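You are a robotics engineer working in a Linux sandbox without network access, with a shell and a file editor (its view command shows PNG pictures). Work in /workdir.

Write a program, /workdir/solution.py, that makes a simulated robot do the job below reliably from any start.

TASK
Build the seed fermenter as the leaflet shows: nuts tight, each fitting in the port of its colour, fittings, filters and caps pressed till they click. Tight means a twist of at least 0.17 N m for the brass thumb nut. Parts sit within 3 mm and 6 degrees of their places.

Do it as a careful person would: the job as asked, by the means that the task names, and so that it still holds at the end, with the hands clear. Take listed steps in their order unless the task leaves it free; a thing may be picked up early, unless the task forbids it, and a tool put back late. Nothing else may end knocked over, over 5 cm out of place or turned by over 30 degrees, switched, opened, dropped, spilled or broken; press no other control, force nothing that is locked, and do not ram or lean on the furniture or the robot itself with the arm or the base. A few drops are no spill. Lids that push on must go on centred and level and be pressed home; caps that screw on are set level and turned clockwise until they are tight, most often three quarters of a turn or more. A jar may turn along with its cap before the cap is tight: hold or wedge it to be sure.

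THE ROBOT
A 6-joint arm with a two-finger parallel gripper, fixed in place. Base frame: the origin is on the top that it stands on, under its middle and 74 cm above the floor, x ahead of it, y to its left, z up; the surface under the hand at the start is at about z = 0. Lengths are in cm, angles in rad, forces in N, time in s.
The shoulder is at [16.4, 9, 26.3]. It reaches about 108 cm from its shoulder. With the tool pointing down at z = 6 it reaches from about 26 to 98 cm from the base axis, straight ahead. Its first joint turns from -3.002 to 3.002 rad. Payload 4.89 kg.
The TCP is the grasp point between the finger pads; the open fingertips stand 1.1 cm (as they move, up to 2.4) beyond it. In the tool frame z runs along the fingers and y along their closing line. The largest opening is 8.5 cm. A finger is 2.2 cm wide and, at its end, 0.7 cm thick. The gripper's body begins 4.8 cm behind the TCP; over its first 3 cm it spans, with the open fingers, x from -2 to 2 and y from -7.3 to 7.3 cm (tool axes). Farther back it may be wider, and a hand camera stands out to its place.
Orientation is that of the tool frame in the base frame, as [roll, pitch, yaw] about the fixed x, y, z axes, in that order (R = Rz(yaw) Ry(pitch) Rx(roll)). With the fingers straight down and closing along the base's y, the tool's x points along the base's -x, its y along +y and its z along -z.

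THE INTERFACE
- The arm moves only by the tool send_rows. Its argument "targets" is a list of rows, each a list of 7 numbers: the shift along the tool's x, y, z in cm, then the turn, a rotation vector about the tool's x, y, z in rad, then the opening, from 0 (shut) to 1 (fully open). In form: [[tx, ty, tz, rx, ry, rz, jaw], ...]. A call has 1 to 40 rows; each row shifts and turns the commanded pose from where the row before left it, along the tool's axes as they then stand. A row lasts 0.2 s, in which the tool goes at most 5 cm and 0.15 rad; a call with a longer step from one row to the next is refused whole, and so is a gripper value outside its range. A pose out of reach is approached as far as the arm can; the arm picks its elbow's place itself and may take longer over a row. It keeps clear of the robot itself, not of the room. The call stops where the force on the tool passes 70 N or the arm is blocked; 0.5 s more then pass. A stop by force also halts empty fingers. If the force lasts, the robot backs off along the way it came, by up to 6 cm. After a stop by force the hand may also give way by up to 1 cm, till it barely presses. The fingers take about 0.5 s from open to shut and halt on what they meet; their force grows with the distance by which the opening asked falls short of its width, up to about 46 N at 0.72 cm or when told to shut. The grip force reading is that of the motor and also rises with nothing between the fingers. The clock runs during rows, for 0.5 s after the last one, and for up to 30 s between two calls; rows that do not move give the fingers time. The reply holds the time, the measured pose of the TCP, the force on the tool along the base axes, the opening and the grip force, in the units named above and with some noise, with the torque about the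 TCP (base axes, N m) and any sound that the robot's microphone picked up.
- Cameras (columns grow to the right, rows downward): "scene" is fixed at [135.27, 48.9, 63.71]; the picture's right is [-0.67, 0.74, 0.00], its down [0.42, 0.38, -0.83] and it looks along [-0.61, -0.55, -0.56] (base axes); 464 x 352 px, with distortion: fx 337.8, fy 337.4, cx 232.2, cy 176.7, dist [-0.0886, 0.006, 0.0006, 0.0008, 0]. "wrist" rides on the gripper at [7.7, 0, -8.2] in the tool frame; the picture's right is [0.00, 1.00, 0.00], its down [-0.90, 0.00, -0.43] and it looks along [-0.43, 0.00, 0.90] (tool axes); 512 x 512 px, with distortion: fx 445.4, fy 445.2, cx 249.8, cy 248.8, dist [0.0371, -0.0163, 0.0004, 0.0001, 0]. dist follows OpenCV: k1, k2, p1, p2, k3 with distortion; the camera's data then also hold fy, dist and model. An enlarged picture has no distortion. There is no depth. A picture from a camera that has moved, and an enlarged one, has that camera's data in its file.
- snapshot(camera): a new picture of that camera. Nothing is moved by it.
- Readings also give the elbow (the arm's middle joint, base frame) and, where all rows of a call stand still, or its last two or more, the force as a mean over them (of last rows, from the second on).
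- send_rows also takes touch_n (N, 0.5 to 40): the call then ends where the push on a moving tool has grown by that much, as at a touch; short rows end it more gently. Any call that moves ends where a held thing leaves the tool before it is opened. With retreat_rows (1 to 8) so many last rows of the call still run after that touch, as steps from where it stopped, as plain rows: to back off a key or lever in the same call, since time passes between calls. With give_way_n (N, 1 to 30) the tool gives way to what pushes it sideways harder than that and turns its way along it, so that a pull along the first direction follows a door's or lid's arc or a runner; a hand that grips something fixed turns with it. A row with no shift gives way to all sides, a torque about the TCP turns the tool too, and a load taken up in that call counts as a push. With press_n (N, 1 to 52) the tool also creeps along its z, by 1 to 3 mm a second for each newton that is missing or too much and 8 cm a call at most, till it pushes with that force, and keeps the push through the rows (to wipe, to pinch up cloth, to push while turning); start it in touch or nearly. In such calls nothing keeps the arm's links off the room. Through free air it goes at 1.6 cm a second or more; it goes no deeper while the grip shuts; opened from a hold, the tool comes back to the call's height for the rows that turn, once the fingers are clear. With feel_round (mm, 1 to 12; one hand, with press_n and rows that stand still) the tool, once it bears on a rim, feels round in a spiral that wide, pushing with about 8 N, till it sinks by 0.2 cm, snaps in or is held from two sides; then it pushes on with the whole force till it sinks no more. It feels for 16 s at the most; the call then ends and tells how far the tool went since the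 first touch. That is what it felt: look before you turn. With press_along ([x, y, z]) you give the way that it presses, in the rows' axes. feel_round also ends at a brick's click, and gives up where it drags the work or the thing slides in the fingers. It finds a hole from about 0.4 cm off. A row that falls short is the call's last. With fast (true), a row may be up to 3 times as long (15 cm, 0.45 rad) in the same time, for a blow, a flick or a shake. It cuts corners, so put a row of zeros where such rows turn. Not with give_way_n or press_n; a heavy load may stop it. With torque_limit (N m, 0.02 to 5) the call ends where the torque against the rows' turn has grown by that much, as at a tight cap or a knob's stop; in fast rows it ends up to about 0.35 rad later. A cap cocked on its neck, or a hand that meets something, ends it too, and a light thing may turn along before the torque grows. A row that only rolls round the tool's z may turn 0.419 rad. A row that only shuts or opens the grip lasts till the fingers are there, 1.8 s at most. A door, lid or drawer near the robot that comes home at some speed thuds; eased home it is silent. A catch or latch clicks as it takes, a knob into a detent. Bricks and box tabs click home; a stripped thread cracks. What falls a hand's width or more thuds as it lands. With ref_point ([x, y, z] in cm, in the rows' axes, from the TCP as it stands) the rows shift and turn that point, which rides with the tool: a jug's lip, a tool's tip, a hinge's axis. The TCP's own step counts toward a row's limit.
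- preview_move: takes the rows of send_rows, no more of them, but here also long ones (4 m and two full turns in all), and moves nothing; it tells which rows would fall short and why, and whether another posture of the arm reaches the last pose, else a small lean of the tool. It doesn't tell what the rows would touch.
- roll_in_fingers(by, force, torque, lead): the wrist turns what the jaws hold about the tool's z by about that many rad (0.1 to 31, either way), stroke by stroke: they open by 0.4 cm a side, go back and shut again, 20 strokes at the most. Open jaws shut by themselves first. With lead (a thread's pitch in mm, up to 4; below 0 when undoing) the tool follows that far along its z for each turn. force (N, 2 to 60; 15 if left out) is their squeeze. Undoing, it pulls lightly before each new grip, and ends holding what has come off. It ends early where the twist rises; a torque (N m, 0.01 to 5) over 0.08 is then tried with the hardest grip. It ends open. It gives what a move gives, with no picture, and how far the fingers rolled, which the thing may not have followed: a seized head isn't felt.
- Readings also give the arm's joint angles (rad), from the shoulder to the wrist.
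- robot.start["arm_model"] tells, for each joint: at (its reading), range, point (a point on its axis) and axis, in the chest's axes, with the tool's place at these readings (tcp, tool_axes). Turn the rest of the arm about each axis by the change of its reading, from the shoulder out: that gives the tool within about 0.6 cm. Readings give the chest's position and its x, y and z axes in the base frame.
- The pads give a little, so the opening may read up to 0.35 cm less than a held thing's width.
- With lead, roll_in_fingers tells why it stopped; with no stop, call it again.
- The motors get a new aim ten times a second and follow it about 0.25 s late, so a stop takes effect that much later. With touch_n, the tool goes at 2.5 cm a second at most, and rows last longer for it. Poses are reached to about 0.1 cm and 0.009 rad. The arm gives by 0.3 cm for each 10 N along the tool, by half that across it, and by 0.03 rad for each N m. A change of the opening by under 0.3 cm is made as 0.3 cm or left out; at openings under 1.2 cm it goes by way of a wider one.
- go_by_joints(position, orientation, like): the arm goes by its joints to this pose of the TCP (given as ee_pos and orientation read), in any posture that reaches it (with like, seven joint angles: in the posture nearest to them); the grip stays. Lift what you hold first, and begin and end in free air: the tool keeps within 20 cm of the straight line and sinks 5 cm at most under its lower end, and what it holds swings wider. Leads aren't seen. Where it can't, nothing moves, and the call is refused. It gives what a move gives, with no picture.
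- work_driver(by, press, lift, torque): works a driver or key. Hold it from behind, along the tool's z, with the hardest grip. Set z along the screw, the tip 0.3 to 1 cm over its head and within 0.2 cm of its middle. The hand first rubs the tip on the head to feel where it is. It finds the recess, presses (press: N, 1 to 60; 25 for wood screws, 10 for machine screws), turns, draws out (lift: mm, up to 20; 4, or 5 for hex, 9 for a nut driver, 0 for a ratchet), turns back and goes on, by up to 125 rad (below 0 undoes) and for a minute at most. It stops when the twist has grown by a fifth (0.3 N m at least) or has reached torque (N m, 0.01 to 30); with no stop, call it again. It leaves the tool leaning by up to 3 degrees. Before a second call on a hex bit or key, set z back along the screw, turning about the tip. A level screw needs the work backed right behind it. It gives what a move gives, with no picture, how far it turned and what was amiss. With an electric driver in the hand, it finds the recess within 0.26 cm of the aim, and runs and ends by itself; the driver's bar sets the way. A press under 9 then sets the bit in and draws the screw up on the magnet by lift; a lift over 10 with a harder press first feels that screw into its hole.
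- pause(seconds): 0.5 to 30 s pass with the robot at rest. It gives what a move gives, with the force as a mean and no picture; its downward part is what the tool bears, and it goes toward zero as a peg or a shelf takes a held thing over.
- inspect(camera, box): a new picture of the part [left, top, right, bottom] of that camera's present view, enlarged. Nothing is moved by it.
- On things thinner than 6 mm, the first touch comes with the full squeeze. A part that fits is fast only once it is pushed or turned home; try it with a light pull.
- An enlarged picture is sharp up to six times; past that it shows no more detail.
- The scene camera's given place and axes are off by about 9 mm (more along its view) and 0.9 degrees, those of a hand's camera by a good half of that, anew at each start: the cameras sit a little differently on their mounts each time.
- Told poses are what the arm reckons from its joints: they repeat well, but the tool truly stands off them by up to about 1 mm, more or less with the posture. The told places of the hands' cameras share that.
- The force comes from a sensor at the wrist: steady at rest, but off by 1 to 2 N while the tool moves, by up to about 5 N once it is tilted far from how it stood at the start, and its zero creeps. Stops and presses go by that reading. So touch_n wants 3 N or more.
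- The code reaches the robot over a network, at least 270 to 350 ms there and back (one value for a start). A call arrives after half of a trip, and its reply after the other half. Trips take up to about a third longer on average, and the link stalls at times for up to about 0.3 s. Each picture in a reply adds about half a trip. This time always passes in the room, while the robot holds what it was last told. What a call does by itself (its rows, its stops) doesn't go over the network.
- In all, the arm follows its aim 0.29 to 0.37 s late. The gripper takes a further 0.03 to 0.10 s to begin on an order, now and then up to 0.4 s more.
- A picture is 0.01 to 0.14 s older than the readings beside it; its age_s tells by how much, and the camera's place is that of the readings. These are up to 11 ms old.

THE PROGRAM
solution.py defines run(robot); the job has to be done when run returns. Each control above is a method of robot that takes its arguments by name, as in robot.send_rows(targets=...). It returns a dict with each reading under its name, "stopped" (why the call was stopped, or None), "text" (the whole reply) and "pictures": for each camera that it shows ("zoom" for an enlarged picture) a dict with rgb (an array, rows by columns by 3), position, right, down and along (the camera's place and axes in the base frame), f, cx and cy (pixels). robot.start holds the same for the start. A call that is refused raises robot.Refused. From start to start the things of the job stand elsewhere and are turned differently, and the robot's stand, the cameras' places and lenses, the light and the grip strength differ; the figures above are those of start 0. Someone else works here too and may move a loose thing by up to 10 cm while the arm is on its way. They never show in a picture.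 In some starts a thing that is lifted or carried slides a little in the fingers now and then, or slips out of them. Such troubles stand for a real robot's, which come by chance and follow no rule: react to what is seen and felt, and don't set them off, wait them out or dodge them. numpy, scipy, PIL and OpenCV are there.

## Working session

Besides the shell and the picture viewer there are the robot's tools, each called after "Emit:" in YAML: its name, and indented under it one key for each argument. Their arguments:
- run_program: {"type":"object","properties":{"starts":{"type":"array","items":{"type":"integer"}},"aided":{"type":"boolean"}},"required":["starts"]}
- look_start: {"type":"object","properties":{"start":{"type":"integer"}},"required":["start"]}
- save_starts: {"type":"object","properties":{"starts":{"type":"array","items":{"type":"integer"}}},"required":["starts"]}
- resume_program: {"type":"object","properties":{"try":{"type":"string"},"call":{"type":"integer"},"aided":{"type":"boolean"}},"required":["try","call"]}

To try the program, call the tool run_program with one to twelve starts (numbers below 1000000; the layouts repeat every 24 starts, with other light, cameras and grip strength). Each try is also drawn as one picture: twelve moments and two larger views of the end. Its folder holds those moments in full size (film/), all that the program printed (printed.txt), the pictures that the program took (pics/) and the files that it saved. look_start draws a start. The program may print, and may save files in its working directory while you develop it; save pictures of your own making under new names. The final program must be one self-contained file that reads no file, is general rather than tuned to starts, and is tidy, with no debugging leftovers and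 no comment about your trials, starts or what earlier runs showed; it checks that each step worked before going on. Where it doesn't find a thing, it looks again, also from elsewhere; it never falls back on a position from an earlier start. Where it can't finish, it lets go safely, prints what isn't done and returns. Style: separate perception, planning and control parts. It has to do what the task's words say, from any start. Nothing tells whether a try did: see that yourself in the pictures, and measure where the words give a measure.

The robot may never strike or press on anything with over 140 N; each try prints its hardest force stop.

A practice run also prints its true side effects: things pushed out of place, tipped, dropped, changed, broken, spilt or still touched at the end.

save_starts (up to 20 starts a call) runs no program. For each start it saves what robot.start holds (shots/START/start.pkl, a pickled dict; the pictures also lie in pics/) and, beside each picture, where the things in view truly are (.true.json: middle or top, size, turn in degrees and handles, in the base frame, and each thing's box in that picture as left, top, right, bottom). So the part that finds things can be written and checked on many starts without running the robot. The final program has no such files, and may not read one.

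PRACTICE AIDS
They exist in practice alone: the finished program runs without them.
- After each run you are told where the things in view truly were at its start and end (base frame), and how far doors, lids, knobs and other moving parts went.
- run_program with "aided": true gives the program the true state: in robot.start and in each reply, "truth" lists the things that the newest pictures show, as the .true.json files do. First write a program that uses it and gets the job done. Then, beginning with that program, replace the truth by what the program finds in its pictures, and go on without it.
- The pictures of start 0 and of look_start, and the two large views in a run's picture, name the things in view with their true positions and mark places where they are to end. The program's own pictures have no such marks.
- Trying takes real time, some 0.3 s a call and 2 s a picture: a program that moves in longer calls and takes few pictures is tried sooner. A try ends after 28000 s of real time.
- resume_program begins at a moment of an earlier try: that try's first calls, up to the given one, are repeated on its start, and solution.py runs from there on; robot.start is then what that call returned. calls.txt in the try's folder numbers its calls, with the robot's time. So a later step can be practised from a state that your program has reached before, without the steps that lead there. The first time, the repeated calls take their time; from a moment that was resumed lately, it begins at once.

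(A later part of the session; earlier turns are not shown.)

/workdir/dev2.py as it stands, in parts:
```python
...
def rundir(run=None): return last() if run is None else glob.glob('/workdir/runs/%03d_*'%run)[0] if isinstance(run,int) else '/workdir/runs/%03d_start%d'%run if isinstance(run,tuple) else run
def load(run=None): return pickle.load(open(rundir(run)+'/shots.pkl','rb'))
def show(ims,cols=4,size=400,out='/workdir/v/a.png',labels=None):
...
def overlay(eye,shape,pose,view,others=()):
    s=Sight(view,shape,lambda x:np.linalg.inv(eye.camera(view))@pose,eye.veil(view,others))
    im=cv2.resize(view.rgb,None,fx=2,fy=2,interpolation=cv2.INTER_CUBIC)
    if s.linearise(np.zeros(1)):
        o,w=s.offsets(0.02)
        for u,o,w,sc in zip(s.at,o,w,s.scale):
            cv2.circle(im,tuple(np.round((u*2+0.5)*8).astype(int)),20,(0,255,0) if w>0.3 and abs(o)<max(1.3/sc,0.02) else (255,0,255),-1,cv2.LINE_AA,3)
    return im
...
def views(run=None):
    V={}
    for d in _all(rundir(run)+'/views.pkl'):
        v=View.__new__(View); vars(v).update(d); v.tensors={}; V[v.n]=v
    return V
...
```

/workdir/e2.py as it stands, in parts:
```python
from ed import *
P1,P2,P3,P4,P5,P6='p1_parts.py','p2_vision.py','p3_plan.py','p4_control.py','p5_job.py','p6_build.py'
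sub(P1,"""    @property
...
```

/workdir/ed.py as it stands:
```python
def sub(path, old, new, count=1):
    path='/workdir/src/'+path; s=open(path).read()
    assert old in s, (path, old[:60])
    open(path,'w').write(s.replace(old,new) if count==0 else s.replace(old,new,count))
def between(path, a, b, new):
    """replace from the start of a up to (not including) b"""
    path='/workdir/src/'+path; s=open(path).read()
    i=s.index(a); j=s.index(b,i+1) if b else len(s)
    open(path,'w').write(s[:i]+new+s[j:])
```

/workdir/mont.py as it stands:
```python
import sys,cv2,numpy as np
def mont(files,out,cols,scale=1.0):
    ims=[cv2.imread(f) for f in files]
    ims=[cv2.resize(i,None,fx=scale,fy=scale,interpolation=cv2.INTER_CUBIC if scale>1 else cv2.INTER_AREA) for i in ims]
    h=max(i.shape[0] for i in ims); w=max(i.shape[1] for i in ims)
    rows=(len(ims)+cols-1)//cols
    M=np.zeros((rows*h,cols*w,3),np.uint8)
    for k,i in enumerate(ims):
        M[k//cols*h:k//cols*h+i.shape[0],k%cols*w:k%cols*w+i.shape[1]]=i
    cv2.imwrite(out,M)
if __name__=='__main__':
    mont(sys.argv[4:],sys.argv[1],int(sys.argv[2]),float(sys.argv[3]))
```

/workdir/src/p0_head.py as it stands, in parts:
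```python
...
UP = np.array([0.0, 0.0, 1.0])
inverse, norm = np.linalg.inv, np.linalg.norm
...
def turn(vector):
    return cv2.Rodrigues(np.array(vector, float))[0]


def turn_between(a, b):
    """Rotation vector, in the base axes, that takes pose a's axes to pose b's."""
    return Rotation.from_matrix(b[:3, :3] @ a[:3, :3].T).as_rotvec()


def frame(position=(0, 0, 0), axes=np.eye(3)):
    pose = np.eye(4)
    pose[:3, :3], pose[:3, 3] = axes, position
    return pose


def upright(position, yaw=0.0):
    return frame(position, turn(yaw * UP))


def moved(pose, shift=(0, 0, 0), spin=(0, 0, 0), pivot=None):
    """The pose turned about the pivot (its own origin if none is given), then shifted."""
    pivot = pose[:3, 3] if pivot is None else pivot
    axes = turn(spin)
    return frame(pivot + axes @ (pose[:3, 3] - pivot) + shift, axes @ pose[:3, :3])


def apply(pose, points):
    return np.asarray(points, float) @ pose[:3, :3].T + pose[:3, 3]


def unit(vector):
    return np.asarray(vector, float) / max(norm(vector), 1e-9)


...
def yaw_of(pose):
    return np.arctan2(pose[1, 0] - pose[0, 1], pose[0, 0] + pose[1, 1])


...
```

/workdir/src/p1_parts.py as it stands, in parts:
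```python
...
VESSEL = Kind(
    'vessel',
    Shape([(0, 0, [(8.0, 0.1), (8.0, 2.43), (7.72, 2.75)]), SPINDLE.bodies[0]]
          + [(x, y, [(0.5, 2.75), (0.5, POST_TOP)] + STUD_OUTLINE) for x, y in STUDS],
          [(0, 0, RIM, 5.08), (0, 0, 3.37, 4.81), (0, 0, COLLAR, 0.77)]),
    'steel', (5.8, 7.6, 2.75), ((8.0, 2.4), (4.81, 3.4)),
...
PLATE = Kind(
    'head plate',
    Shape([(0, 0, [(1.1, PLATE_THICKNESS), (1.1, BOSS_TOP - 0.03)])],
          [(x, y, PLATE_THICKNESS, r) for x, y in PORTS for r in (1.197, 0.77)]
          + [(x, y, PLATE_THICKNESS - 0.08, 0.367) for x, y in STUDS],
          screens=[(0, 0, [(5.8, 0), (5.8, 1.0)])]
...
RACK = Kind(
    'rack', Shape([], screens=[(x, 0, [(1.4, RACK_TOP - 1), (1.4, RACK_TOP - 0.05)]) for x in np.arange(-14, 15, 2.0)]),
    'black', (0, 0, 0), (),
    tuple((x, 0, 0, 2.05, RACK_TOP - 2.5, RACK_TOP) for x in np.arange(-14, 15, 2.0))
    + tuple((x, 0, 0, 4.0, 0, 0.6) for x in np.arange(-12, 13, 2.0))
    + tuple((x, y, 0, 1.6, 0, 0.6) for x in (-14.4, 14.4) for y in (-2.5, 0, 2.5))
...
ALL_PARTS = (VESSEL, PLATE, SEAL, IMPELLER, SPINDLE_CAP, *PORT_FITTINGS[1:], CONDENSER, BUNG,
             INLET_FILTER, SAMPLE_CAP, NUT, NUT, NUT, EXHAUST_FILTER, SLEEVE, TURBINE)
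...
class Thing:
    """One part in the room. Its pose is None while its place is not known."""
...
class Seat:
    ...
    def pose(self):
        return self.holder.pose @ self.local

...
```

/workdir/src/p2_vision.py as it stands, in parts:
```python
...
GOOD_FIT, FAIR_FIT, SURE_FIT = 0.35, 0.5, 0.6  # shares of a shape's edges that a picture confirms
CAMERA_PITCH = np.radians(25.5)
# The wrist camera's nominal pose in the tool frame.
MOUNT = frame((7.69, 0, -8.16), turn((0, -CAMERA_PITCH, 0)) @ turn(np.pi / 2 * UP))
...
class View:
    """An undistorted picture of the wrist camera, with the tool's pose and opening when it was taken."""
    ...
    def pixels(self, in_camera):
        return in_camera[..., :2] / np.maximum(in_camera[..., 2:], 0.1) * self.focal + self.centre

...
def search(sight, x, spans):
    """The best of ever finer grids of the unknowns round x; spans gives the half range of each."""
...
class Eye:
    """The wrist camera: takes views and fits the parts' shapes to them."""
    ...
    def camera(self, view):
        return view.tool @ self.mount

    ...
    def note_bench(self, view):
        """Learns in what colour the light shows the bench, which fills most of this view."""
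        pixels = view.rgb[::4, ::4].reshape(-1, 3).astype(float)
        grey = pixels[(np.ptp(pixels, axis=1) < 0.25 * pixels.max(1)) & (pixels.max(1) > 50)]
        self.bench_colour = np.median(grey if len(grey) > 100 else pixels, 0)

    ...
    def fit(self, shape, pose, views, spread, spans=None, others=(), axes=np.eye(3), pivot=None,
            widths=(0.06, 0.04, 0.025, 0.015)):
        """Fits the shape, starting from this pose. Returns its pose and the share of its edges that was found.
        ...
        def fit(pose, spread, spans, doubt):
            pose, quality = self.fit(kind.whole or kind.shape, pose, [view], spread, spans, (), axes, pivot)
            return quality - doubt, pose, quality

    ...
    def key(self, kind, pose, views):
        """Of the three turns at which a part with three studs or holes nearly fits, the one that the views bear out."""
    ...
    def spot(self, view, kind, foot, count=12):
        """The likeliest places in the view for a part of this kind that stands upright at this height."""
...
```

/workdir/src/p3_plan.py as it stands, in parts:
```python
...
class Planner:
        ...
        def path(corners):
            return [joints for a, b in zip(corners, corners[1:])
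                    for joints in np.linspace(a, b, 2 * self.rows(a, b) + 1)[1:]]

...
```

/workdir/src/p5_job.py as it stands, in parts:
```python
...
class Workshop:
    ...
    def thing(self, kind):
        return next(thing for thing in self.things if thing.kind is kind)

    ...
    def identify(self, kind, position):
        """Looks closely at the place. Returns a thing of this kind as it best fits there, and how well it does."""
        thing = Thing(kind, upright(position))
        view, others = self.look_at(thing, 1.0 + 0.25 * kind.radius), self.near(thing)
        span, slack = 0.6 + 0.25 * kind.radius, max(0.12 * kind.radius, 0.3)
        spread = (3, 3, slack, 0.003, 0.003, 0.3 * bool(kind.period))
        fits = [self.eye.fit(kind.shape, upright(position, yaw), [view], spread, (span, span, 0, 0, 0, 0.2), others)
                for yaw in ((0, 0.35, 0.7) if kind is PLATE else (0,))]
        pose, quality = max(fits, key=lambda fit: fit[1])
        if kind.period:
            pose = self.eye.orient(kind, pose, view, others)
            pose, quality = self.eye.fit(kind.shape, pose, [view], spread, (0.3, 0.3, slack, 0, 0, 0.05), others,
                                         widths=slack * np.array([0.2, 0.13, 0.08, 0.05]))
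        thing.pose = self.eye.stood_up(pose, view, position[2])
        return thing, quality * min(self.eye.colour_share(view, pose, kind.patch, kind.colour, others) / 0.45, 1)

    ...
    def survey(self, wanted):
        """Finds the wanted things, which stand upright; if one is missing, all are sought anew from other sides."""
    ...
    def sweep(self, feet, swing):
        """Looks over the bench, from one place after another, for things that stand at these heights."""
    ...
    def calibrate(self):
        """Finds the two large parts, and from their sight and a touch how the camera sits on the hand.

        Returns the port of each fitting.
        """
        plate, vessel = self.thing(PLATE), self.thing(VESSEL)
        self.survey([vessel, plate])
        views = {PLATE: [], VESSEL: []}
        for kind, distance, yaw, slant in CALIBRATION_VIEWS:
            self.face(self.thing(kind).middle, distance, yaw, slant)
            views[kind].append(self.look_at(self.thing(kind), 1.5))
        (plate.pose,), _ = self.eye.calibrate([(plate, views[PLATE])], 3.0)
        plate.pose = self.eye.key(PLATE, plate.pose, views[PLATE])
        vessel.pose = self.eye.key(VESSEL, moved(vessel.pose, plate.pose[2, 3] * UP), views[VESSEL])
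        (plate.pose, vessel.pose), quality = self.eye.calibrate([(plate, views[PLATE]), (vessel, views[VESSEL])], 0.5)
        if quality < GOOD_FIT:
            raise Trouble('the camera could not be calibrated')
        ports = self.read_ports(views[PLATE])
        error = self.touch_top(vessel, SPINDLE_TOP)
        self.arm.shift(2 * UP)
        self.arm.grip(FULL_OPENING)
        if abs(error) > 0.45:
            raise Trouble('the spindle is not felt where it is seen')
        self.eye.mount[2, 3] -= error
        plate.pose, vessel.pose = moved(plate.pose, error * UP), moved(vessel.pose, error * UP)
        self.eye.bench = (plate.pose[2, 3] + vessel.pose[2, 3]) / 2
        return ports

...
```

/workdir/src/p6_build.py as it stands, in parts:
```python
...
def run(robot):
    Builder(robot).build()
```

View /workdir/v/a.png

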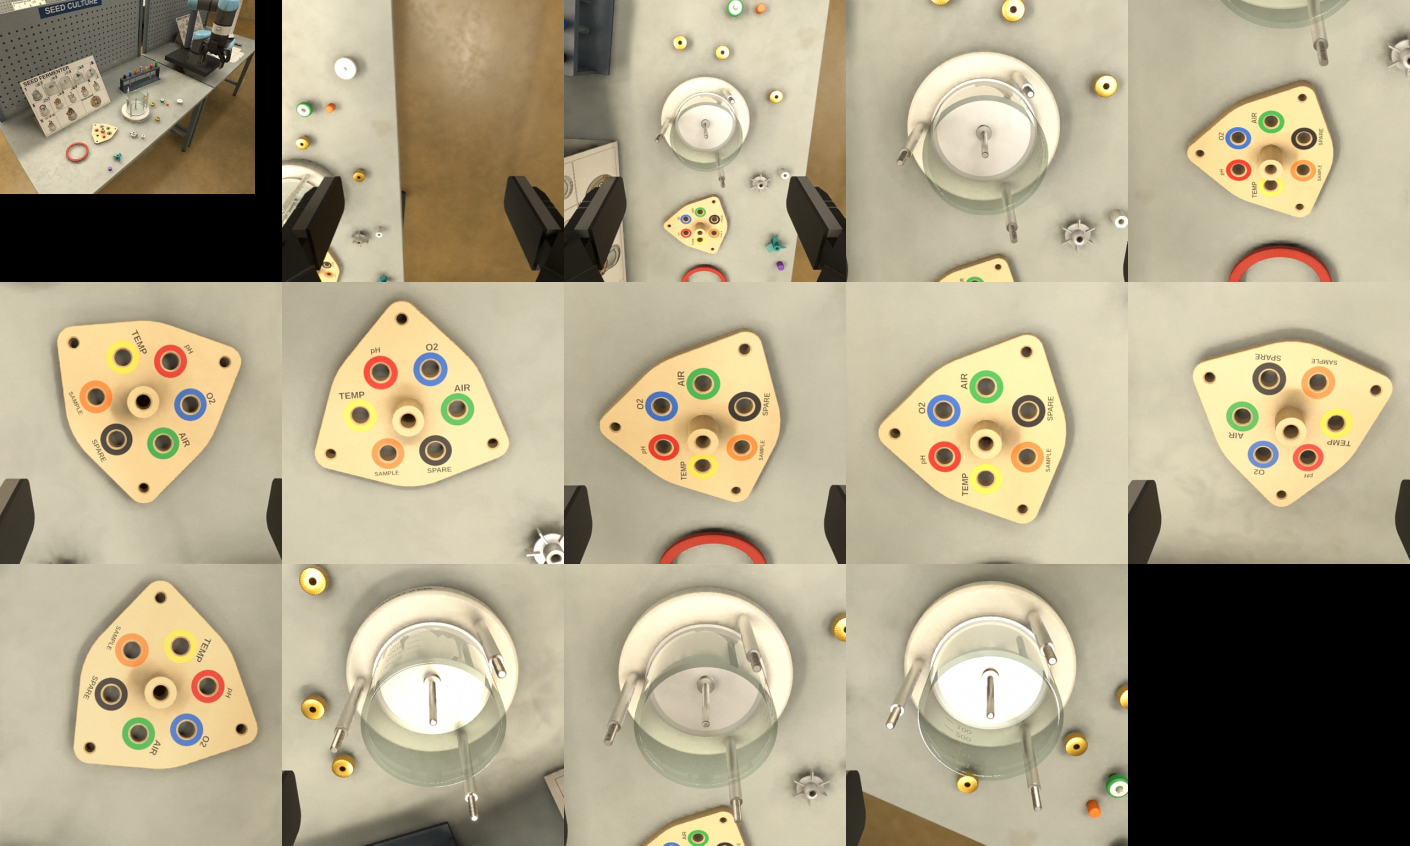

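```bash
cd /workdir && sed -n 330,460p src/p2_vision.py; cat runs/044_start127/pics/009_zoom.json; echo; ls runs/044_start127/pics/*.png | sort -V | xargs -n1 basename | tr '\n' ' '
```

```text
        starts = [frame(point, turn((*polar(lean, toward), 0))) @ upright((0, 0, 0), spin) @ frame(-kind.heart)
                  for lean, spin in product(np.radians(leans), spins)
                  for toward in np.linspace(0, 2 * np.pi, int(16 * np.sin(lean)) + 1, endpoint=False)]
        poses = [self.fit(shape, start, [view], (2, 2, 0.5, 0.15, 0.15, 0.3), (span, span, 0, 0, 0, 0.2), others,
                          axes, point, (0.1, 0.06, 0.04))[0] for start in starts]
        return sorted(poses, key=lambda pose: -self.evidence(shape, pose, [view], others))

    def strays(self, view, kind, others):
        """Lines of sight, likeliest first, to things of the kind's colour that stand out from what is around them."""
        camera = self.camera(view)
        size = kind.radius * view.focal * -camera[2, 2] / (camera[2, 3] - self.bench)
        around = cv2.medianBlur(view.rgb, min(int(3 * size) + 10, 127) * 2 + 1) + 20.0
        weight = ramp((abs(view.rgb + 20.0 - around) / around).max(2), 0.06, 0.25).astype(np.float32)
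        weight *= likeness(view.rgb, self.bench_colour, kind.colour)
        for other in others:
            known = np.zeros(weight.shape, np.uint8)
            corners = view.pixels(apply(inverse(camera) @ other.pose, other.kind.skin[:, :3]))
            cv2.fillConvexPoly(known, cv2.convexHull(np.clip(corners, -3000, 3000).astype(np.int32)), 1)
            own = 0.2 if other.kind.radius > 3 else likeness(view.rgb, self.bench_colour, other.kind.colour)
            weight *= 1 - cv2.dilate(known, np.ones((5, 5))) * (0.6 + 0.35 * own)
        score = cv2.GaussianBlur(weight, (0, 0), 0.75 * size)
        peaks = np.argwhere((score >= cv2.dilate(score, np.ones((2 * int(size) + 1,) * 2))) & (score > 0.06))
        return [camera[:3, :3] @ unit(np.r_[(peak[::-1] - view.centre) / view.focal, 1])
                for peak in sorted(peaks, key=lambda peak: -score[tuple(peak)])]

    def calibrate(self, sightings, span):
        """Finds how the camera truly sits on the hand, from (thing, views) seen from several sides.

        The things may be as far as span from their poses. Returns their true poses and the quality of the fit.
        """
        def posed(index, x):
            change = x[6 + 4 * index:]
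            return moved(sightings[index][0].pose, change[:3], change[3] * UP)

        def mounted(x):
            return self.mount @ frame(x[:3], turn(x[3:6]))

        def sight(index, view):
            return Sight(view, sightings[index][0].kind.shape,
                         lambda x: inverse(view.tool @ mounted(x)) @ posed(index, x), self.veil(view, ()))

        def bearings(pose, marks):
            points = apply(pose, marks)
            return 1000 * (points[:, :2] / points[:, 2:]).ravel()

        spread = np.array([0.5] * 3 + [0.015] * 3 + [1, 1, 0.5, 0.1] * len(sightings))
        rows, gaps = [], []
        for index, (thing, views) in enumerate(sightings):
            marks = np.array([(x, y, z) for x, y, z, _ in thing.kind.shape.circles])
            fits = [self.fit(thing.kind.shape, thing.pose, [view], (3, 3, 1, 0.02, 0.02, 0.1),
                             (span, span, 0, 0, 0, 0.05), widths=(0.2, 0.1, 0.06, 0.04, 0.025)) for view in views]
            for view, (pose, quality) in zip(views, fits):
                if quality > 0.7 * max(fit[1] for fit in fits):
                    place = sight(index, view).place
                    start = bearings(place(0 * spread), marks)
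                    rows.append(np.array([(bearings(place(step), marks) - start) / 1e-4
                                          for step in 1e-4 * np.eye(len(spread))]).T)
                    gaps.append(bearings(inverse(self.camera(view)) @ pose, marks) - start)
        if len(rows) < 4:
            raise Trouble('too few good views to calibrate the camera')
        pace = np.vstack(rows)
        x = np.linalg.solve(pace.T @ pace + np.diag(1 / spread ** 2), pace.T @ np.concatenate(gaps))
        x, quality = refine([sight(index, view) for index, (_, views) in enumerate(sightings) for view in views],
                            x, spread, (0.08, 0.05, 0.03, 0.02, 0.015))
        poses = [posed(index, x) for index in range(len(sightings))]
        self.mount = mounted(x)
        return poses, quality

    def colour_share(self, view, pose, patch, colour, others=()):
        """How much of a ring-shaped patch (inner radius, outer radius, height) at this pose has the colour."""
        inner, outer, height = patch
        radii, angles = np.meshgrid(np.linspace(inner, outer, 7)[1:-1], np.linspace(0, 6.2, 32))
        points = apply(inverse(self.camera(view)) @ pose, np.c_[(*polar(radii.ravel(), angles.ravel()),
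                                                                 np.full(radii.size, height))])
        at = view.pixels(points)
        seen = (at > 0).all(1) & (at < view.size - 1).all(1) & ~self.veil(view, others)(points)
        if seen.sum() < 10:
            return 0.0
        pixels = sample(view.rgb, at[None, seen])
        glare = (pixels.max(2) > 245) & (colour != 'white')
        return float(np.average(likeness(pixels, self.bench_colour, colour), weights=np.where(glare, 0.05, 1)))

    def plan_view(self, view, grid, height):
        """The picture as if seen from straight above, true to scale at this height, and where it is valid."""
        points = apply(inverse(self.camera(view)), np.dstack([grid, np.full(grid.shape[:2], height)]))
        at = view.pixels(points)
        valid = (at > 1).all(2) & (at < view.size - 2).all(2) & (points[..., 2] > 1)
        return sample(view.rgb, at), cv2.erode(valid.astype(np.float32), np.ones((5, 5)))

    def footprint(self, view):
        """A grid of the places (x, y) on the bench that the view covers."""
        camera = self.camera(view)
        corners = np.array([(0, 0), (1, 0), (0, 1), (1, 1)]) * view.size
        rays = np.c_[(corners - view.centre) / view.focal, np.ones(4)] @ camera[:3, :3].T
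        ends = camera[:2, 3] + rays[:, :2] * ((camera[2, 3] - self.bench) / np.maximum(-rays[:, 2], 0.75))[:, None]
        low, high = np.minimum(ends.min(0), camera[:2, 3]), np.maximum(ends.max(0), camera[:2, 3])
        return np.dstack(np.meshgrid(np.arange(low[0], high[0], self.CELL), np.arange(low[1], high[1], self.CELL)))

    def spot(self, view, kind, foot, count=12):
        """The likeliest places in the view for a part of this kind that stands upright at this height."""
        grid = self.footprint(view)

        def disc(radius):
            steps = np.arange(-int(radius / self.CELL) - 3, int(radius / self.CELL) + 4) * self.CELL
            x, y = np.meshgrid(steps, steps)
            return np.hypot(x, y), np.arctan2(y, x)

        def spread_over(image, kernel):
            return cv2.filter2D(image, cv2.CV_32F, kernel.astype(np.float32), borderType=cv2.BORDER_CONSTANT)

        edges = 0
        for radius, height in kind.signs:
            rgb, valid = self.plan_view(view, grid, foot + height)
            tensor, _ = edge_tensor(rgb, 0.7)
            field = tensor[..., 1:] / (tensor[..., :1] + 16) * valid[..., None]
            far, angle = disc(radius)
            ring = np.exp(-0.5 * ((far - radius) / (0.06 + 0.015 * radius)) ** 2)
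            ring /= ring.sum() * len(kind.signs)
            edges += spread_over(field[..., 0], ring * np.cos(2 * angle))
            edges += spread_over(field[..., 1], ring * np.sin(2 * angle))
        inner, outer, height = kind.patch
        rgb, valid = self.plan_view(view, grid, foot + height)
        far, _ = disc(outer)
        face = (far >= inner) & (far <= outer)
        colour = spread_over(likeness(rgb, self.bench_colour, kind.colour) * valid, face / face.sum())
        score = (np.maximum(edges, 0) + 0.1) * colour
        peaks = np.argwhere((score >= cv2.dilate(score, np.ones((15, 15)))) & (score > 0.22))
        peaks = sorted(peaks, key=lambda peak: -score[tuple(peak)])[:count]
        return [np.r_[grid[row, column], foot] for row, column in peaks]


{"position": [93.51, -2.3, 25.42], "right": [-0.4307, -0.9025, 0.0034], "down": [-0.8978, 0.4288, 0.1005], "along": [-0.0922, 0.0402, -0.9949], "f": 653.1, "cx": 260.7, "cy": 252.9, "age_s": 0.042}
000_scene.png 000_wrist.png 003_zoom.png 004_zoom.png 006_zoom.png 009_zoom.png 011_zoom.png 014_zoom.png 016_zoom.png 019_zoom.png 021_zoom.png 024_zoom.png 028_zoom.png 030_zoom.png 037_zoom.png 038_zoom.png 039_zoom.png 042_zoom.png 044_zoom.png 047_zoom.png 049_zoom.png 052_zoom.png 054_zoom.png 057_zoom.png 061_zoom.png 063_zoom.png 070_zoom.png 071_zoom.png 072_zoom.png 075_zoom.png 077_zoom.png 080_zoom.png 082_zoom.png 084_zoom.png 087_zoom.png 089_zoom.png 092_zoom.png 094_zoom.png 100_zoom.png 102_zoom.png 103_zoom.png 104_zoom.png 105_zoom.png 108_zoom.png 110_zoom.png 112_zoom.png 115_zoom.png 117_zoom.png 119_zoom.png 122_zoom.png 124_zoom.png 126_zoom.png 132_zoom.png 134_zoom.png 135_zoom.png 137_zoom.png 140_zoom.png 142_zoom.png 144_zoom.png 146_zoom.png 149_zoom.png 151_zoom.png 153_zoom.png 156_zoom.png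 161_zoom.png 162_zoom.png 163_zoom.png 166_zoom.png 168_zoom.png 171_zoom.png 173_zoom.png 175_zoom.png 177_zoom.png 179_zoom.png 182_zoom.png 184_zoom.png 
```

```bash
cd /workdir && cat > rp.py <<'EOF'
# views from the pictures that a (final) try saved
from dev2 import *
import re
def pics(run):
    out={}
    for f in glob.glob(rundir(run)+'/pics/*_zoom.json'):
        d=json.load(open(f)); d['rgb']=cv2.imread(f[:-4]+'png')[...,::-1].copy()
        out[int(os.path.basename(f).split('_')[0])]=View(d,8.5)
    return dict(sorted(out.items()))
class Shop(Workshop):
    def __init__(s):
        s.eye=Eye.__new__(Eye); s.eye.mount=MOUNT.copy(); s.eye.bench=0.0; s.eye.bench_colour=np.full(3,150.)
        s.things=[Thing(k) for k in (*ALL_PARTS,RACK)]; s.load=None; s.queue=[]
        s.eye.look=lambda *a: s.queue.pop(0)
    def face(s,*a): pass
EOF
cat > a_.py <<'EOF'
from rp import *
V=pics((44,127)); s=Shop(); e=s.eye
s.queue=[V[n] for n in V]
plate,vessel=s.thing(PLATE),s.thing(VESSEL)
s.survey([vessel,plate]); print(len(V)-len(s.queue)); print(plate.pose[:3,3],np.degrees(yaw_of(plate.pose)),vessel.pose[:3,3],np.degrees(yaw_of(vessel.pose)))
ims=[];L=[]
for n in (9,11,14,16,19,21):
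    v=V[n]; p,q=e.fit(PLATE.shape,plate.pose,[v],(3,3,1,.02,.02,.1),(3,3,0,0,0,.05),widths=(0.2,0.1,0.06,0.04,0.025))
    print(n,p[:3,3],np.degrees(yaw_of(p)),q); ims.append(overlay(e,PLATE.shape,p,v)); L.append('%d %.2f'%(n,q))
show(ims,3,480,labels=L)
EOF
python a_.py
```

```text
3
[91.724 -1.18   0.   ] 179.76676001371553 [69.446 -0.341  0.   ] 179.83434464865292
9 [92.567 -2.021 -0.319] 179.35378130285508 0.239529895845328
11 [92.389 -1.712 -0.224] -179.10141031715534 0.2861328100520478
14 [92.569 -1.462 -0.227] -179.66662328604275 0.24892161406001417
16 [93.244 -1.338 -2.194] 179.79466364529634 0.9292542258621712
19 [92.732 -1.488 -0.441] -179.05517445279992 0.2470598049531945
21 [92.886 -1.626 -0.089] 179.20008593975385 0.2524127018508931
```

View /workdir/v/a.png

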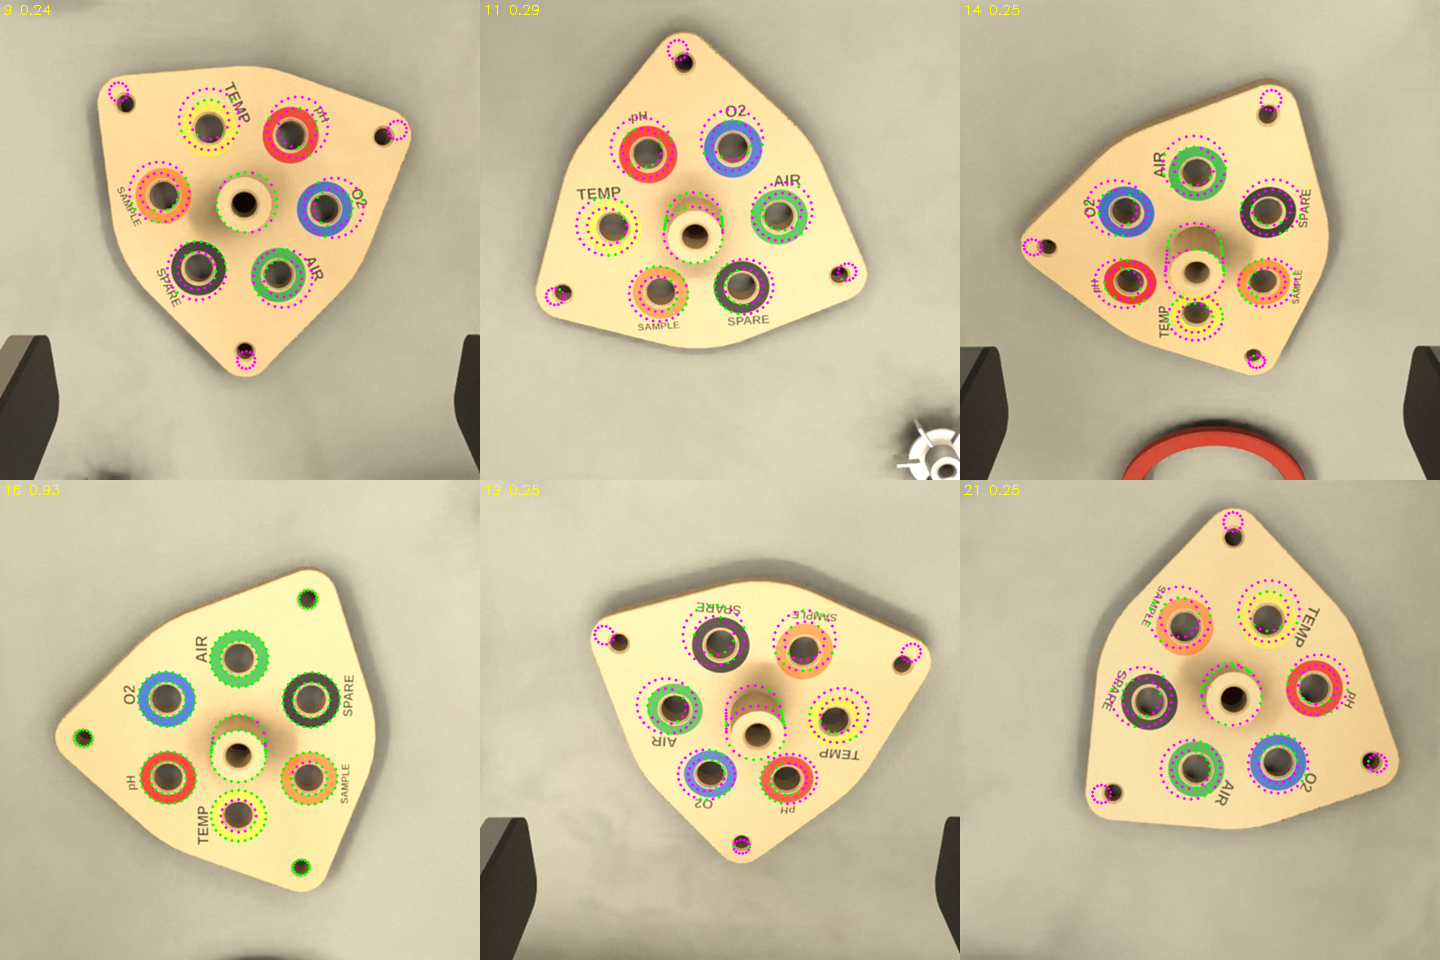

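```bash
cd /workdir && grep -h -i 'mount\|calib' runs/03[1267]_*/log.txt | head -8 | cut -c1-220; grep -n -i 'calib' src/devtail.py | cut -c1-260; grep -n 'radius\|patch\|signs' src/p1_parts.py | head -30
```

```text
[23|33]   calibrate [ 0.422 -0.378 -0.034  0.108 -0.273 -0.211] [array([  93.178,   -9.716,   -0.041,    0.   ,    0.   , -179.766])] q 0.93
[23|38]   calibrate [ 0.408 -0.355 -0.076  0.143 -0.242 -0.505] [array([  93.172,   -9.718,   -0.017,    0.   ,    0.   , -179.467]), array([ 72.037,  -1.301,   0.033,   0.039,   0.013, 172.147])] q 0.80
[378|1151]     send_rows 16 [0.  0.  0.1] {'torque_limit': 0.08} -> z 16.74 F [-0.6, 0.1, 0.1] T [-0.04, -0.1, -0.06] o 2.33 g 16.7 stopped in row 14: the torque grew by the amount asked; the commanded  
[390|1234]     send_rows 16 [0.  0.  0.1] {'torque_limit': 0.08} -> z 16.99 F [-0.3, 0.6, 0.3] T [-0.02, -0.06, -0.04] o 2.33 g 49.4 stopped in row 4: the torque grew by the amount asked; the commanded p 
[406|1486]     send_rows 16 [0.  0.  0.1] {'torque_limit': 0.08} -> z 17.32 F [-0.5, 0.2, -0.5] T [-0.04, -0.12, -0.16] o 2.33 g 17.7 stopped in row 3: the torque grew by the amount asked; the commanded p 
[426|1649]     send_rows 16 [0.  0.  0.1] {'torque_limit': 0.08} -> z 16.83 F [-0.5, 0.9, -0.2] T [-0.01, -0.08, -0.09] o 2.33 g 17.2 stopped in row 8: the torque grew by the amount asked; the commanded p 
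[438|1741]     send_rows 16 [0.  0.  0.1] {'torque_limit': 0.08} -> z 16.93 F [-0.8, 0.4, -0.6] T [-0.01, -0.13, -0.02] o 2.35 g 19.3 stopped in row 3: the torque grew by the amount asked; the commanded p 
[450|1814]     send_rows 16 [0.  0.  0.1] {'torque_limit': 0.08} -> z 16.80 F [-1.1, 0.0, -0.1] T [0.01, -0.09, -0.12] o 2.33 g 15.8 stopped in row 3: the torque grew by the amount asked; the commanded p 
50:@patch(Eye, 'calibrate')
53:    log('  calibrate', d6(np.eye(4), inverse(MOUNT) @ s.mount), [p6(p) for p in poses], 'q %.2f' % q); return poses, q
6:    """Upright round bodies (x, y, outline of (radius, height)), drawn circles (x, y, z, radius) and straight edges.
57:            radius = r0 + (r1 - r0) * np.clip((z + t * rz - z0) / (z1 - z0), 0, 1) + margin
58:            inside |= np.hypot(dx + t * rx, dy + t * ry) < radius
63:    """A shape that is round about its z axis; circles are given as (radius, height)."""
78:    patch: tuple             # inner radius, outer radius and height of a face of that colour
79:    signs: tuple             # circles (radius, height) by which it is spotted from above
80:    bulk: tuple              # rings (x, y, inner radius, outer radius, bottom, top) that it fills
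100:    def radius(self):
106:        return self.radius < self.width / 2 + 0.1
116:        return max(self.radius, np.ptp(self.waist) / 2)
133:    """Bulk of solid cylinders (radius, bottom, top) on the axis."""
207:    """A fitting with a coloured head of this height on a shaft (its outline), and a stem (radius, height) on top."""
237:def air_filter(name, colour, neck, radius, face):
238:    shape = lathe([(neck, 0.03), (neck, 1.18), (radius, 1.18), (radius, 1.9), (0.28, 2.06), (0.28, 2.9)],
240:    return Kind(name, shape, colour, (face, radius, 2.0), ((radius, 1.9),),
241:                stack((neck, 0, 1.1), (radius, 1.0, 2.1), (0.3, 2.1, 3.0)), width=2 * radius, grip=0.8,
297:        """The gap between the thing and each of these balls (x, y, z, radius); for far ones, a lower bound."""
300:        gaps = norm(local, axis=1) - np.hypot(kind.radius, max(kind.top, -kind.bottom))
```

```bash
cd /workdir && python - <<'EOF'
import glob,re,numpy as np
np.set_printoptions(suppress=True,precision=2,linewidth=200)
D={}
for f in sorted(glob.glob('runs/0[34]*/log.txt')):
    L=[l for l in open(f) if '  calibrate [' in l]
    if len(L)>1:
        l=L[1]; m=np.array(re.search(r'calibrate \[([^\]]*)\]',l).group(1).split(),float)
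        z=[float(a.split(',')[2]) for a in re.findall(r'array\(\[([^\]]*)\]',l)]
        D[int(f.split('start')[1].split('/')[0])]=np.r_[m,z,float(l.split()[-1])]
A=np.array(list(D.values())); print(len(A)); print('mean',A.mean(0)); print('sd',A.std(0)); print('min',A.min(0)); print('max',A.max(0)); print(np.sort(A[:,2]))
EOF
ls -d runs/0[34]*/pics | wc -l; du -sh runs; df -h /workdir | tail -1
```

```text
63
mean [ 0.1   0.    0.12  0.05 -0.08 -0.03 -0.01  0.02  0.79]
sd [0.32 0.27 0.63 0.35 0.33 0.36 0.07 0.07 0.08]
min [-0.78 -0.72 -1.17 -0.7  -1.8  -0.83 -0.25 -0.14  0.2 ]
max [0.75 0.84 1.56 0.77 0.47 0.77 0.17 0.34 0.83]
[-1.17 -1.07 -1.06 -0.95 -0.84 -0.78 -0.76 -0.76 -0.57 -0.57 -0.54 -0.5  -0.39 -0.36 -0.35 -0.31 -0.28 -0.28 -0.27 -0.22 -0.21 -0.15 -0.12 -0.08 -0.08 -0.07 -0.05  0.12  0.14  0.14  0.17  0.17  0.18
  0.2   0.26  0.28  0.29  0.29  0.3   0.33  0.33  0.34  0.34  0.35  0.37  0.48  0.48  0.48  0.49  0.52  0.54  0.71  0.73  0.84  0.92  0.96  0.97  0.99  1.04  1.1   1.31  1.36  1.56]
121
24G	runs
/dev/vda        252G   26G   56G  32% /
```

```bash
cd /workdir && cat > e_.py <<'EOF'
from ed import sub, between
sub('p2_vision.py', '''        spread = np.array([0.5] * 3 + [0.015] * 3 + [1, 1, 0.5, 0.1] * len(sightings))
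''', '''        spread = np.array([0.5, 0.5, 1] + [0.015] * 3 + [1, 1, 0.5, 0.1] * len(sightings))
''')
sub('p2_vision.py', '''            fits = [self.fit(thing.kind.shape, thing.pose, [view], (3, 3, 1, 0.02, 0.02, 0.1),
                             (span, span, 0, 0, 0, 0.05), widths=(0.2, 0.1, 0.06, 0.04, 0.025)) for view in views]
''', '''            fits = [self.locate(thing, view, span) for view in views]
''')
sub('p2_vision.py', '''    def calibrate(self, sightings, span):
''', '''    def locate(self, thing, view, span):
        """Fits a thing to one view, in which it may seem as far as span from its pose, also in depth."""
        ray = unit(thing.middle - self.camera(view)[:3, 3])
        fits = [self.fit(thing.kind.shape, moved(thing.pose, depth * ray), [view], (3, 3, 1, 0.02, 0.02, 0.1),
                         (span, span, 0, 0, 0, 0.05), widths=(0.2, 0.1, 0.06, 0.04, 0.025))
                for depth in np.linspace(-span, span, 2 * int(span) + 1) * (span > 1)]
        return max(fits, key=lambda fit: fit[1])

    def calibrate(self, sightings, span):
''')
EOF
python e_.py
cat > b_.py <<'EOF'
from rp import *
import multiprocessing as mp
def cal(s,cv):
    e=s.eye; plate,vessel=s.thing(PLATE),s.thing(VESSEL); views={PLATE:cv[:6],VESSEL:cv[6:]}
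    (plate.pose,), _ = e.calibrate([(plate, views[PLATE])], 3.0)
    plate.pose = e.key(PLATE, plate.pose, views[PLATE])
    vessel.pose = e.key(VESSEL, moved(vessel.pose, plate.pose[2, 3] * UP), views[VESSEL])
    (plate.pose, vessel.pose), q = e.calibrate([(plate, views[PLATE]), (vessel, views[VESSEL])], 0.5)
    return q
def one(run):
    cv2.setNumThreads(1)
    fs=sorted(glob.glob(rundir(run)+'/pics/*_zoom.json'),key=lambda f:int(os.path.basename(f).split('_')[0]))[:20]; P=[]
    for f in fs:
        d=json.load(open(f)); d['rgb']=cv2.imread(f[:-4]+'png')[...,::-1].copy(); P.append(d)
    s=Shop(); s.queue=[View(d,8.5) for d in P]; s.survey([s.thing(VESSEL),s.thing(PLATE)]); n=len(P)-len(s.queue)
    t=time.time(); q=cal(s,s.queue[:9]); m=(inverse(MOUNT)@s.eye.mount)[:3,3]; ref=[s.thing(k).pose for k in (PLATE,VESSEL)]
    out='%s n%d m %s z %.2f %.2f q %.2f %.0fs'%(run,n,m.round(2),ref[0][2,3],ref[1][2,3],q,time.time()-t)
    rng=np.random.default_rng(run[1])
    for dz in DZ:
        want=np.r_[rng.normal(0,0.5,2),dz]; rot=turn(rng.normal(0,0.009,3))
        def V(d):
            d=dict(d); A=np.array([d['right'],d['down'],d['along']]).T
            d['position']=d['position']+A@(m-want); A=A@rot; d['right'],d['down'],d['along']=A.T; return d
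        def mk(d):  # the tool stays where it was
            v=View(d,8.5); return v
        s=Shop(); vs=[View(d,8.5) for d in P]
        s.eye.mount=MOUNT@frame(m-want,rot)
        def look(point=None,radius=None):
            if point is None: return vs[0]
            return min(vs[1:n],key=lambda v:norm(v.pixels(apply(inverse(s.eye.camera(v)),point))-v.size/2))
        s.eye.look=look
        try:
            s.sweep({s.thing(VESSEL):0,s.thing(PLATE):0},0) if 0 else s.survey([s.thing(VESSEL),s.thing(PLATE)])
            q=cal(s,vs[n:n+9]); err=max(norm((s.thing(k).pose-r)[:3,3])+norm(turn_between(s.thing(k).pose,r)) for k,r in zip((PLATE,VESSEL),ref))
            out+=' | %+.1f q %.2f e %.2f'%(dz,q,err)+('' if q>.6 and err<.15 else ' BAD')
        except Trouble as t: out+=' | %+.1f FAIL %s'%(dz,t)
    return out
DZ=eval(sys.argv[2])
if __name__=='__main__':
    with mp.Pool(2) as p:
        for o in p.imap(one,eval(sys.argv[1])): print(o,flush=True)
EOF
time OMP_NUM_THREADS=1 OPENBLAS_NUM_THREADS=1 python b_.py '[(44,s) for s in range(120,132)]' '(-3,3)'
```

```text
(44, 120) n3 m [-0.13  0.02 -0.34] z 0.05 0.05 q 0.81 8s | -3.0 FAIL not found: vessel, head plate | +3.0 FAIL not found: vessel
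(44, 121) n3 m [-0.43 -0.25  0.87] z -0.03 -0.03 q 0.81 8s | -3.0 q 0.81 e 0.00 | +3.0 FAIL not found: vessel
(44, 122) n3 m [-0.13  0.33 -0.62] z -0.04 -0.05 q 0.80 7s | -3.0 FAIL not found: vessel, head plate | +3.0 q 0.81 e 0.00
(44, 123) n3 m [0.16 0.36 0.01] z -0.09 -0.04 q 0.81 8s | -3.0 FAIL not found: vessel, head plate | +3.0 FAIL not found: vessel
(44, 124) n3 m [0.16 0.17 0.61] z 0.04 0.07 q 0.82 8s | -3.0 q 0.82 e 0.00 | +3.0 FAIL not found: vessel
(44, 125) n3 m [ 0.37  0.31 -0.33] z -0.01 0.01 q 0.82 8s | -3.0 q 0.82 e 0.00 | +3.0 FAIL not found: vessel, head plate
(44, 126) n3 m [-0.43 -0.02  0.  ] z -0.09 -0.04 q 0.79 8s | -3.0 FAIL not found: vessel, head plate | +3.0 FAIL not found: vessel
(44, 127) n3 m [-0.23  0.26 -2.3 ] z 0.02 0.02 q 0.80 7s | -3.0 q 0.80 e 0.00 | +3.0 FAIL not found: vessel
(44, 128) n3 m [ 0.03 -0.45  0.12] z -0.10 -0.10 q 0.80 8s | -3.0 q 0.81 e 0.01 | +3.0 q 0.81 e 0.01
Still running in the background as job /tmp/bash_jobs.1000/c06b56b0fdd0 (pid 11546).
```

```bash
cd /workdir && kill -- -$(cat /tmp/bash_jobs.1000/c06b56b0fdd0/pid); cat > c_.py <<'EOF'
from rp import *
import multiprocessing as mp
M={120:(-0.13,0.02,-0.34),121:(-0.43,-0.25,0.87),122:(-0.13,0.33,-0.62),123:(0.16,0.36,0.01),124:(0.16,0.17,0.61),125:(0.37,0.31,-0.33),126:(-0.43,-0.02,0),127:(-0.23,0.26,-2.3),128:(0.03,-0.45,0.12)}
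def one(st):
    cv2.setNumThreads(1); run=(44,st)
    fs=sorted(glob.glob(rundir(run)+'/pics/*_zoom.json'),key=lambda f:int(os.path.basename(f).split('_')[0]))[:3]; vs=[]
    for f in fs:
        d=json.load(open(f)); d['rgb']=cv2.imread(f[:-4]+'png')[...,::-1].copy(); vs.append(View(d,8.5))
    out=str(st); ref={}
    for dz in (0,-3,-2,2,3):
        s=Shop(); e=s.eye; e.mount=MOUNT@frame(np.array(M[st])-(0,0,dz)); e.note_bench(vs[0]); out+=' |%+d'%dz
        for k,v in ((VESSEL,vs[1]),(PLATE,vs[2])):
            pl=e.spot(vs[0],k,0.0)
            if dz==0: ref[k]=pl[0]
            i=[j for j,p in enumerate(pl) if norm(p-ref[k])<3]
            if not i: out+=' nospot'; continue
            e.look=lambda *a: v
            t,q=s.identify(k,pl[i[0]]); out+=' %d:%.2f'%(i[0],q)
    return out
if __name__=='__main__':
    with mp.Pool(2) as p:
        for o in p.imap(one,M): print(o,flush=True)
EOF
time OMP_NUM_THREADS=1 OPENBLAS_NUM_THREADS=1 python c_.py; grep -n -B1 -A6 '^VESSEL\|^PLATE ' src/p1_parts.py | cut -c1-170
```

```text
120 |+0 0:0.66 0:0.88 |-3 0:0.30 0:0.28 |-2 0:0.47 0:0.88 |+2 0:0.34 1:0.88 |+3 0:0.19 1:0.88
121 |+0 0:0.57 0:0.92 |-3 0:0.21 0:0.29 |-2 0:0.50 0:0.91 |+2 0:0.22 0:0.92 |+3 0:0.25 2:0.41
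122 |+0 0:0.60 0:0.90 |-3 0:0.34 0:0.26 |-2 0:0.37 0:0.73 |+2 0:0.37 1:0.90 |+3 0:0.26 2:0.89
123 |+0 0:0.63 0:0.91 |-3 0:0.23 0:0.45 |-2 0:0.46 0:0.91 |+2 0:0.49 2:0.91 |+3 0:0.25 2:0.89
124 |+0 0:0.66 0:0.89 |-3 0:0.22 0:0.75 |-2 0:0.47 0:0.89 |+2 0:0.67 1:0.89 |+3 0:0.34 2:0.38
125 |+0 0:0.45 0:0.90 |-3 0:0.27 0:0.71 |-2 0:0.42 0:0.90 |+2 0:0.29 1:0.89 |+3 0:0.20 2:0.86
126 |+0 0:0.59 0:0.88 |-3 0:0.29 0:0.37 |-2 0:0.27 0:0.89 |+2 0:0.59 1:0.88 |+3 0:0.25 4:0.86
127 |+0 0:0.63 0:0.88 |-3 0:0.47 0:0.73 |-2 0:0.47 1:0.88 |+2 0:0.27 0:0.88 |+3 0:0.30 0:0.87
128 |+0 0:0.68 0:0.92 |-3 0:0.27 0:0.30 |-2 0:0.46 0:0.77 |+2 0:0.37 0:0.92 |+3 0:0.27 2:0.92
146-
147:VESSEL = Kind(
148-    'vessel',
149-    Shape([(0, 0, [(8.0, 0.1), (8.0, 2.43), (7.72, 2.75)]), SPINDLE.bodies[0]]
150-          + [(x, y, [(0.5, 2.75), (0.5, POST_TOP)] + STUD_OUTLINE) for x, y in STUDS],
151-          [(0, 0, RIM, 5.08), (0, 0, 3.37, 4.81), (0, 0, COLLAR, 0.77)]),
152-    'steel', (5.8, 7.6, 2.75), ((8.0, 2.4), (4.81, 3.4)),
153-    stack((8.0, 0, 3.4), (0.3, 0, SPINDLE_TOP)) + ((0, 0, 4.8, 5.1, 0, RIM),)
--
187-
188:PLATE = Kind(
189-    'head plate',
190-    Shape([(0, 0, [(1.1, PLATE_THICKNESS), (1.1, BOSS_TOP - 0.03)])],
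191-          [(x, y, PLATE_THICKNESS, r) for x, y in PORTS for r in (1.197, 0.77)]
192-          + [(x, y, PLATE_THICKNESS - 0.08, 0.367) for x, y in STUDS],
193-          screens=[(0, 0, [(5.8, 0), (5.8, 1.0)])]
194-          + [(k * x, k * y, [(r, 0), (r, 1.0)]) for x, y in STUDS for k, r in ((0.6, 3.1), (0.85, 1.95), (1, 1.25))]),
real	0m41.912s
user	1m14.209s
sys	0m0.966s
```

```bash
cd /workdir && cat > e_.py <<'EOF'
from ed import sub, between
sub('p5_job.py', '''        fits = [self.eye.fit(kind.shape, upright(position, yaw), [view], spread, (span, span, 0, 0, 0, 0.2), others)
                for yaw in ((0, 0.35, 0.7) if kind is PLATE else (0,))]
''', '''        places = self.eye.along_sight(view, position, DEPTH_DOUBT * (kind in (VESSEL, PLATE)))
        fits = [self.eye.fit(kind.shape, upright(place, yaw), [view], spread, (span, span, 0, 0, 0, 0.2), others)
                for place, yaw in product(places, (0, 0.35, 0.7) if kind is PLATE else (0,))]
''')
sub('p5_job.py', '''self.eye.calibrate([(plate, views[PLATE])], 3.0)''', '''self.eye.calibrate([(plate, views[PLATE])], DEPTH_DOUBT)''')
between('p2_vision.py', '    def locate(self, thing, view, span):', '    def calibrate(self, sightings, span):', '''    def along_sight(self, view, point, span):
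        """Places on the line of sight through the point, as far as span before and behind it."""
        depths = 1.5 * np.arange(-int(span / 1.5), int(span / 1.5) + 1)
        return point + np.outer(depths, unit(point - self.camera(view)[:3, 3]))

    def locate(self, thing, view, span):
        """Fits a thing to one view, in which it may seem as far as span from its pose, also in depth."""
        fits = [self.fit(thing.kind.shape, frame(place, thing.pose[:3, :3]), [view], (3, 3, 1, 0.02, 0.02, 0.1),
                         (span, span, 0, 0, 0, 0.05), widths=(0.2, 0.1, 0.06, 0.04, 0.025))
                for place in self.along_sight(view, thing.pose[:3, 3], span)]
        return max(fits, key=lambda fit: fit[1])

''')
sub('p2_vision.py', '''CAMERA_PITCH = np.radians(25.5)
''', '''DEPTH_DOUBT = 3.0                              # how far off things may seem till the camera is calibrated
CAMERA_PITCH = np.radians(25.5)
''')
EOF
python e_.py; cat ed.py; grep -n -c 'def calibrate' src/p2_vision.py; time OMP_NUM_THREADS=1 OPENBLAS_NUM_THREADS=1 python c_.py
```

```text
def sub(path, old, new, count=1):
    path='/workdir/src/'+path; s=open(path).read()
    assert old in s, (path, old[:60])
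    open(path,'w').write(s.replace(old,new) if count==0 else s.replace(old,new,count))
def between(path, a, b, new):
    """replace from the start of a up to (not including) b"""
    path='/workdir/src/'+path; s=open(path).read()
    i=s.index(a); j=s.index(b,i+1) if b else len(s)
    open(path,'w').write(s[:i]+new+s[j:])
1
120 |+0 0:0.66 0:0.88 |-3 0:0.46 0:0.88 |-2 0:0.66 0:0.88 |+2 0:0.66 1:0.88 |+3 0:0.66 1:0.88
121 |+0 0:0.57 0:0.91 |-3 0:0.62 0:0.91 |-2 0:0.56 0:0.91 |+2 0:0.63 0:0.92 |+3 0:0.57 2:0.92
122 |+0 0:0.60 0:0.90 |-3 0:0.60 0:0.90 |-2 0:0.59 0:0.90 |+2 0:0.59 1:0.90 |+3 0:0.59 2:0.90
123 |+0 0:0.65 0:0.91 |-3 0:0.64 0:0.91 |-2 0:0.55 0:0.91 |+2 0:0.65 2:0.91 |+3 0:0.63 2:0.91
124 |+0 0:0.66 0:0.89 |-3 0:0.66 0:0.89 |-2 0:0.66 0:0.89 |+2 0:0.66 1:0.89 |+3 0:0.66 2:0.89
125 |+0 0:0.43 0:0.90 |-3 0:0.46 0:0.90 |-2 0:0.45 0:0.90 |+2 0:0.49 1:0.90 |+3 0:0.45 2:0.90
126 |+0 0:0.59 0:0.88 |-3 0:0.58 0:0.88 |-2 0:0.59 0:0.88 |+2 0:0.59 1:0.88 |+3 0:0.59 4:0.88
127 |+0 0:0.63 0:0.88 |-3 0:0.63 0:0.88 |-2 0:0.62 1:0.88 |+2 0:0.63 0:0.88 |+3 0:0.62 0:0.88
128 |+0 0:0.68 0:0.92 |-3 0:0.68 0:0.92 |-2 0:0.68 0:0.92 |+2 0:0.68 0:0.92 |+3 0:0.68 2:0.92
real	1m31.738s
user	2m42.722s
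sys	0m0.982s
```

```bash
cd /workdir && (OMP_NUM_THREADS=1 OPENBLAS_NUM_THREADS=1 nohup python b_.py '[(44,s) for s in range(120,132)]+[(43,s) for s in range(36,48)]' '(-3,2.7)' > o2.txt 2>&1 &) ; sed -n 112,150p runs/044_start123/calls.txt | tr '\n' ';'; ls runs/044_start123/pics/*.png | sort -V | tail -22 | head -12 > o1.txt; cat o1.txt | xargs -n1 basename | tr '\n' ' '; python mont.py v/a.png 4 0.6 $(cat o1.txt)
```

```text
112 176.6 s send_rows;113 177.0 s inspect;114 178.8 s send_rows;115 181.0 s send_rows;116 181.3 s inspect;117 187.0 s send_rows;118 187.4 s inspect;119 190.1 s inspect;120 190.7 s inspect;121 193.3 s send_rows;122 193.6 s inspect;123 198.3 s send_rows;124 199.4 s send_rows;125 200.6 s send_rows;126 204.2 s send_rows;127 205.8 s send_rows;128 207.5 s send_rows;129 207.9 s inspect;130 211.1 s send_rows;131 214.9 s send_rows;132 215.2 s inspect;133 218.1 s send_rows;134 220.1 s send_rows;135 220.4 s inspect;136 222.2 s send_rows;137 224.2 s send_rows;138 224.5 s inspect;139 226.7 s send_rows;140 228.3 s send_rows;141 230.0 s send_rows;142 232.2 s send_rows;143 236.8 s send_rows;144 237.2 s inspect;145 239.5 s send_rows;146 239.8 s inspect;147 242.1 s send_rows;148 242.5 s inspect;149 243.6 s inspect;150 248.9 s send_rows;143_zoom.png 144_zoom.png 145_zoom.png 147_zoom.png 155_zoom.png 159_zoom.png 162_zoom.png 166_zoom.png 173_zoom.png 175_zoom.png 177_zoom.png 178_zoom.png 
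```

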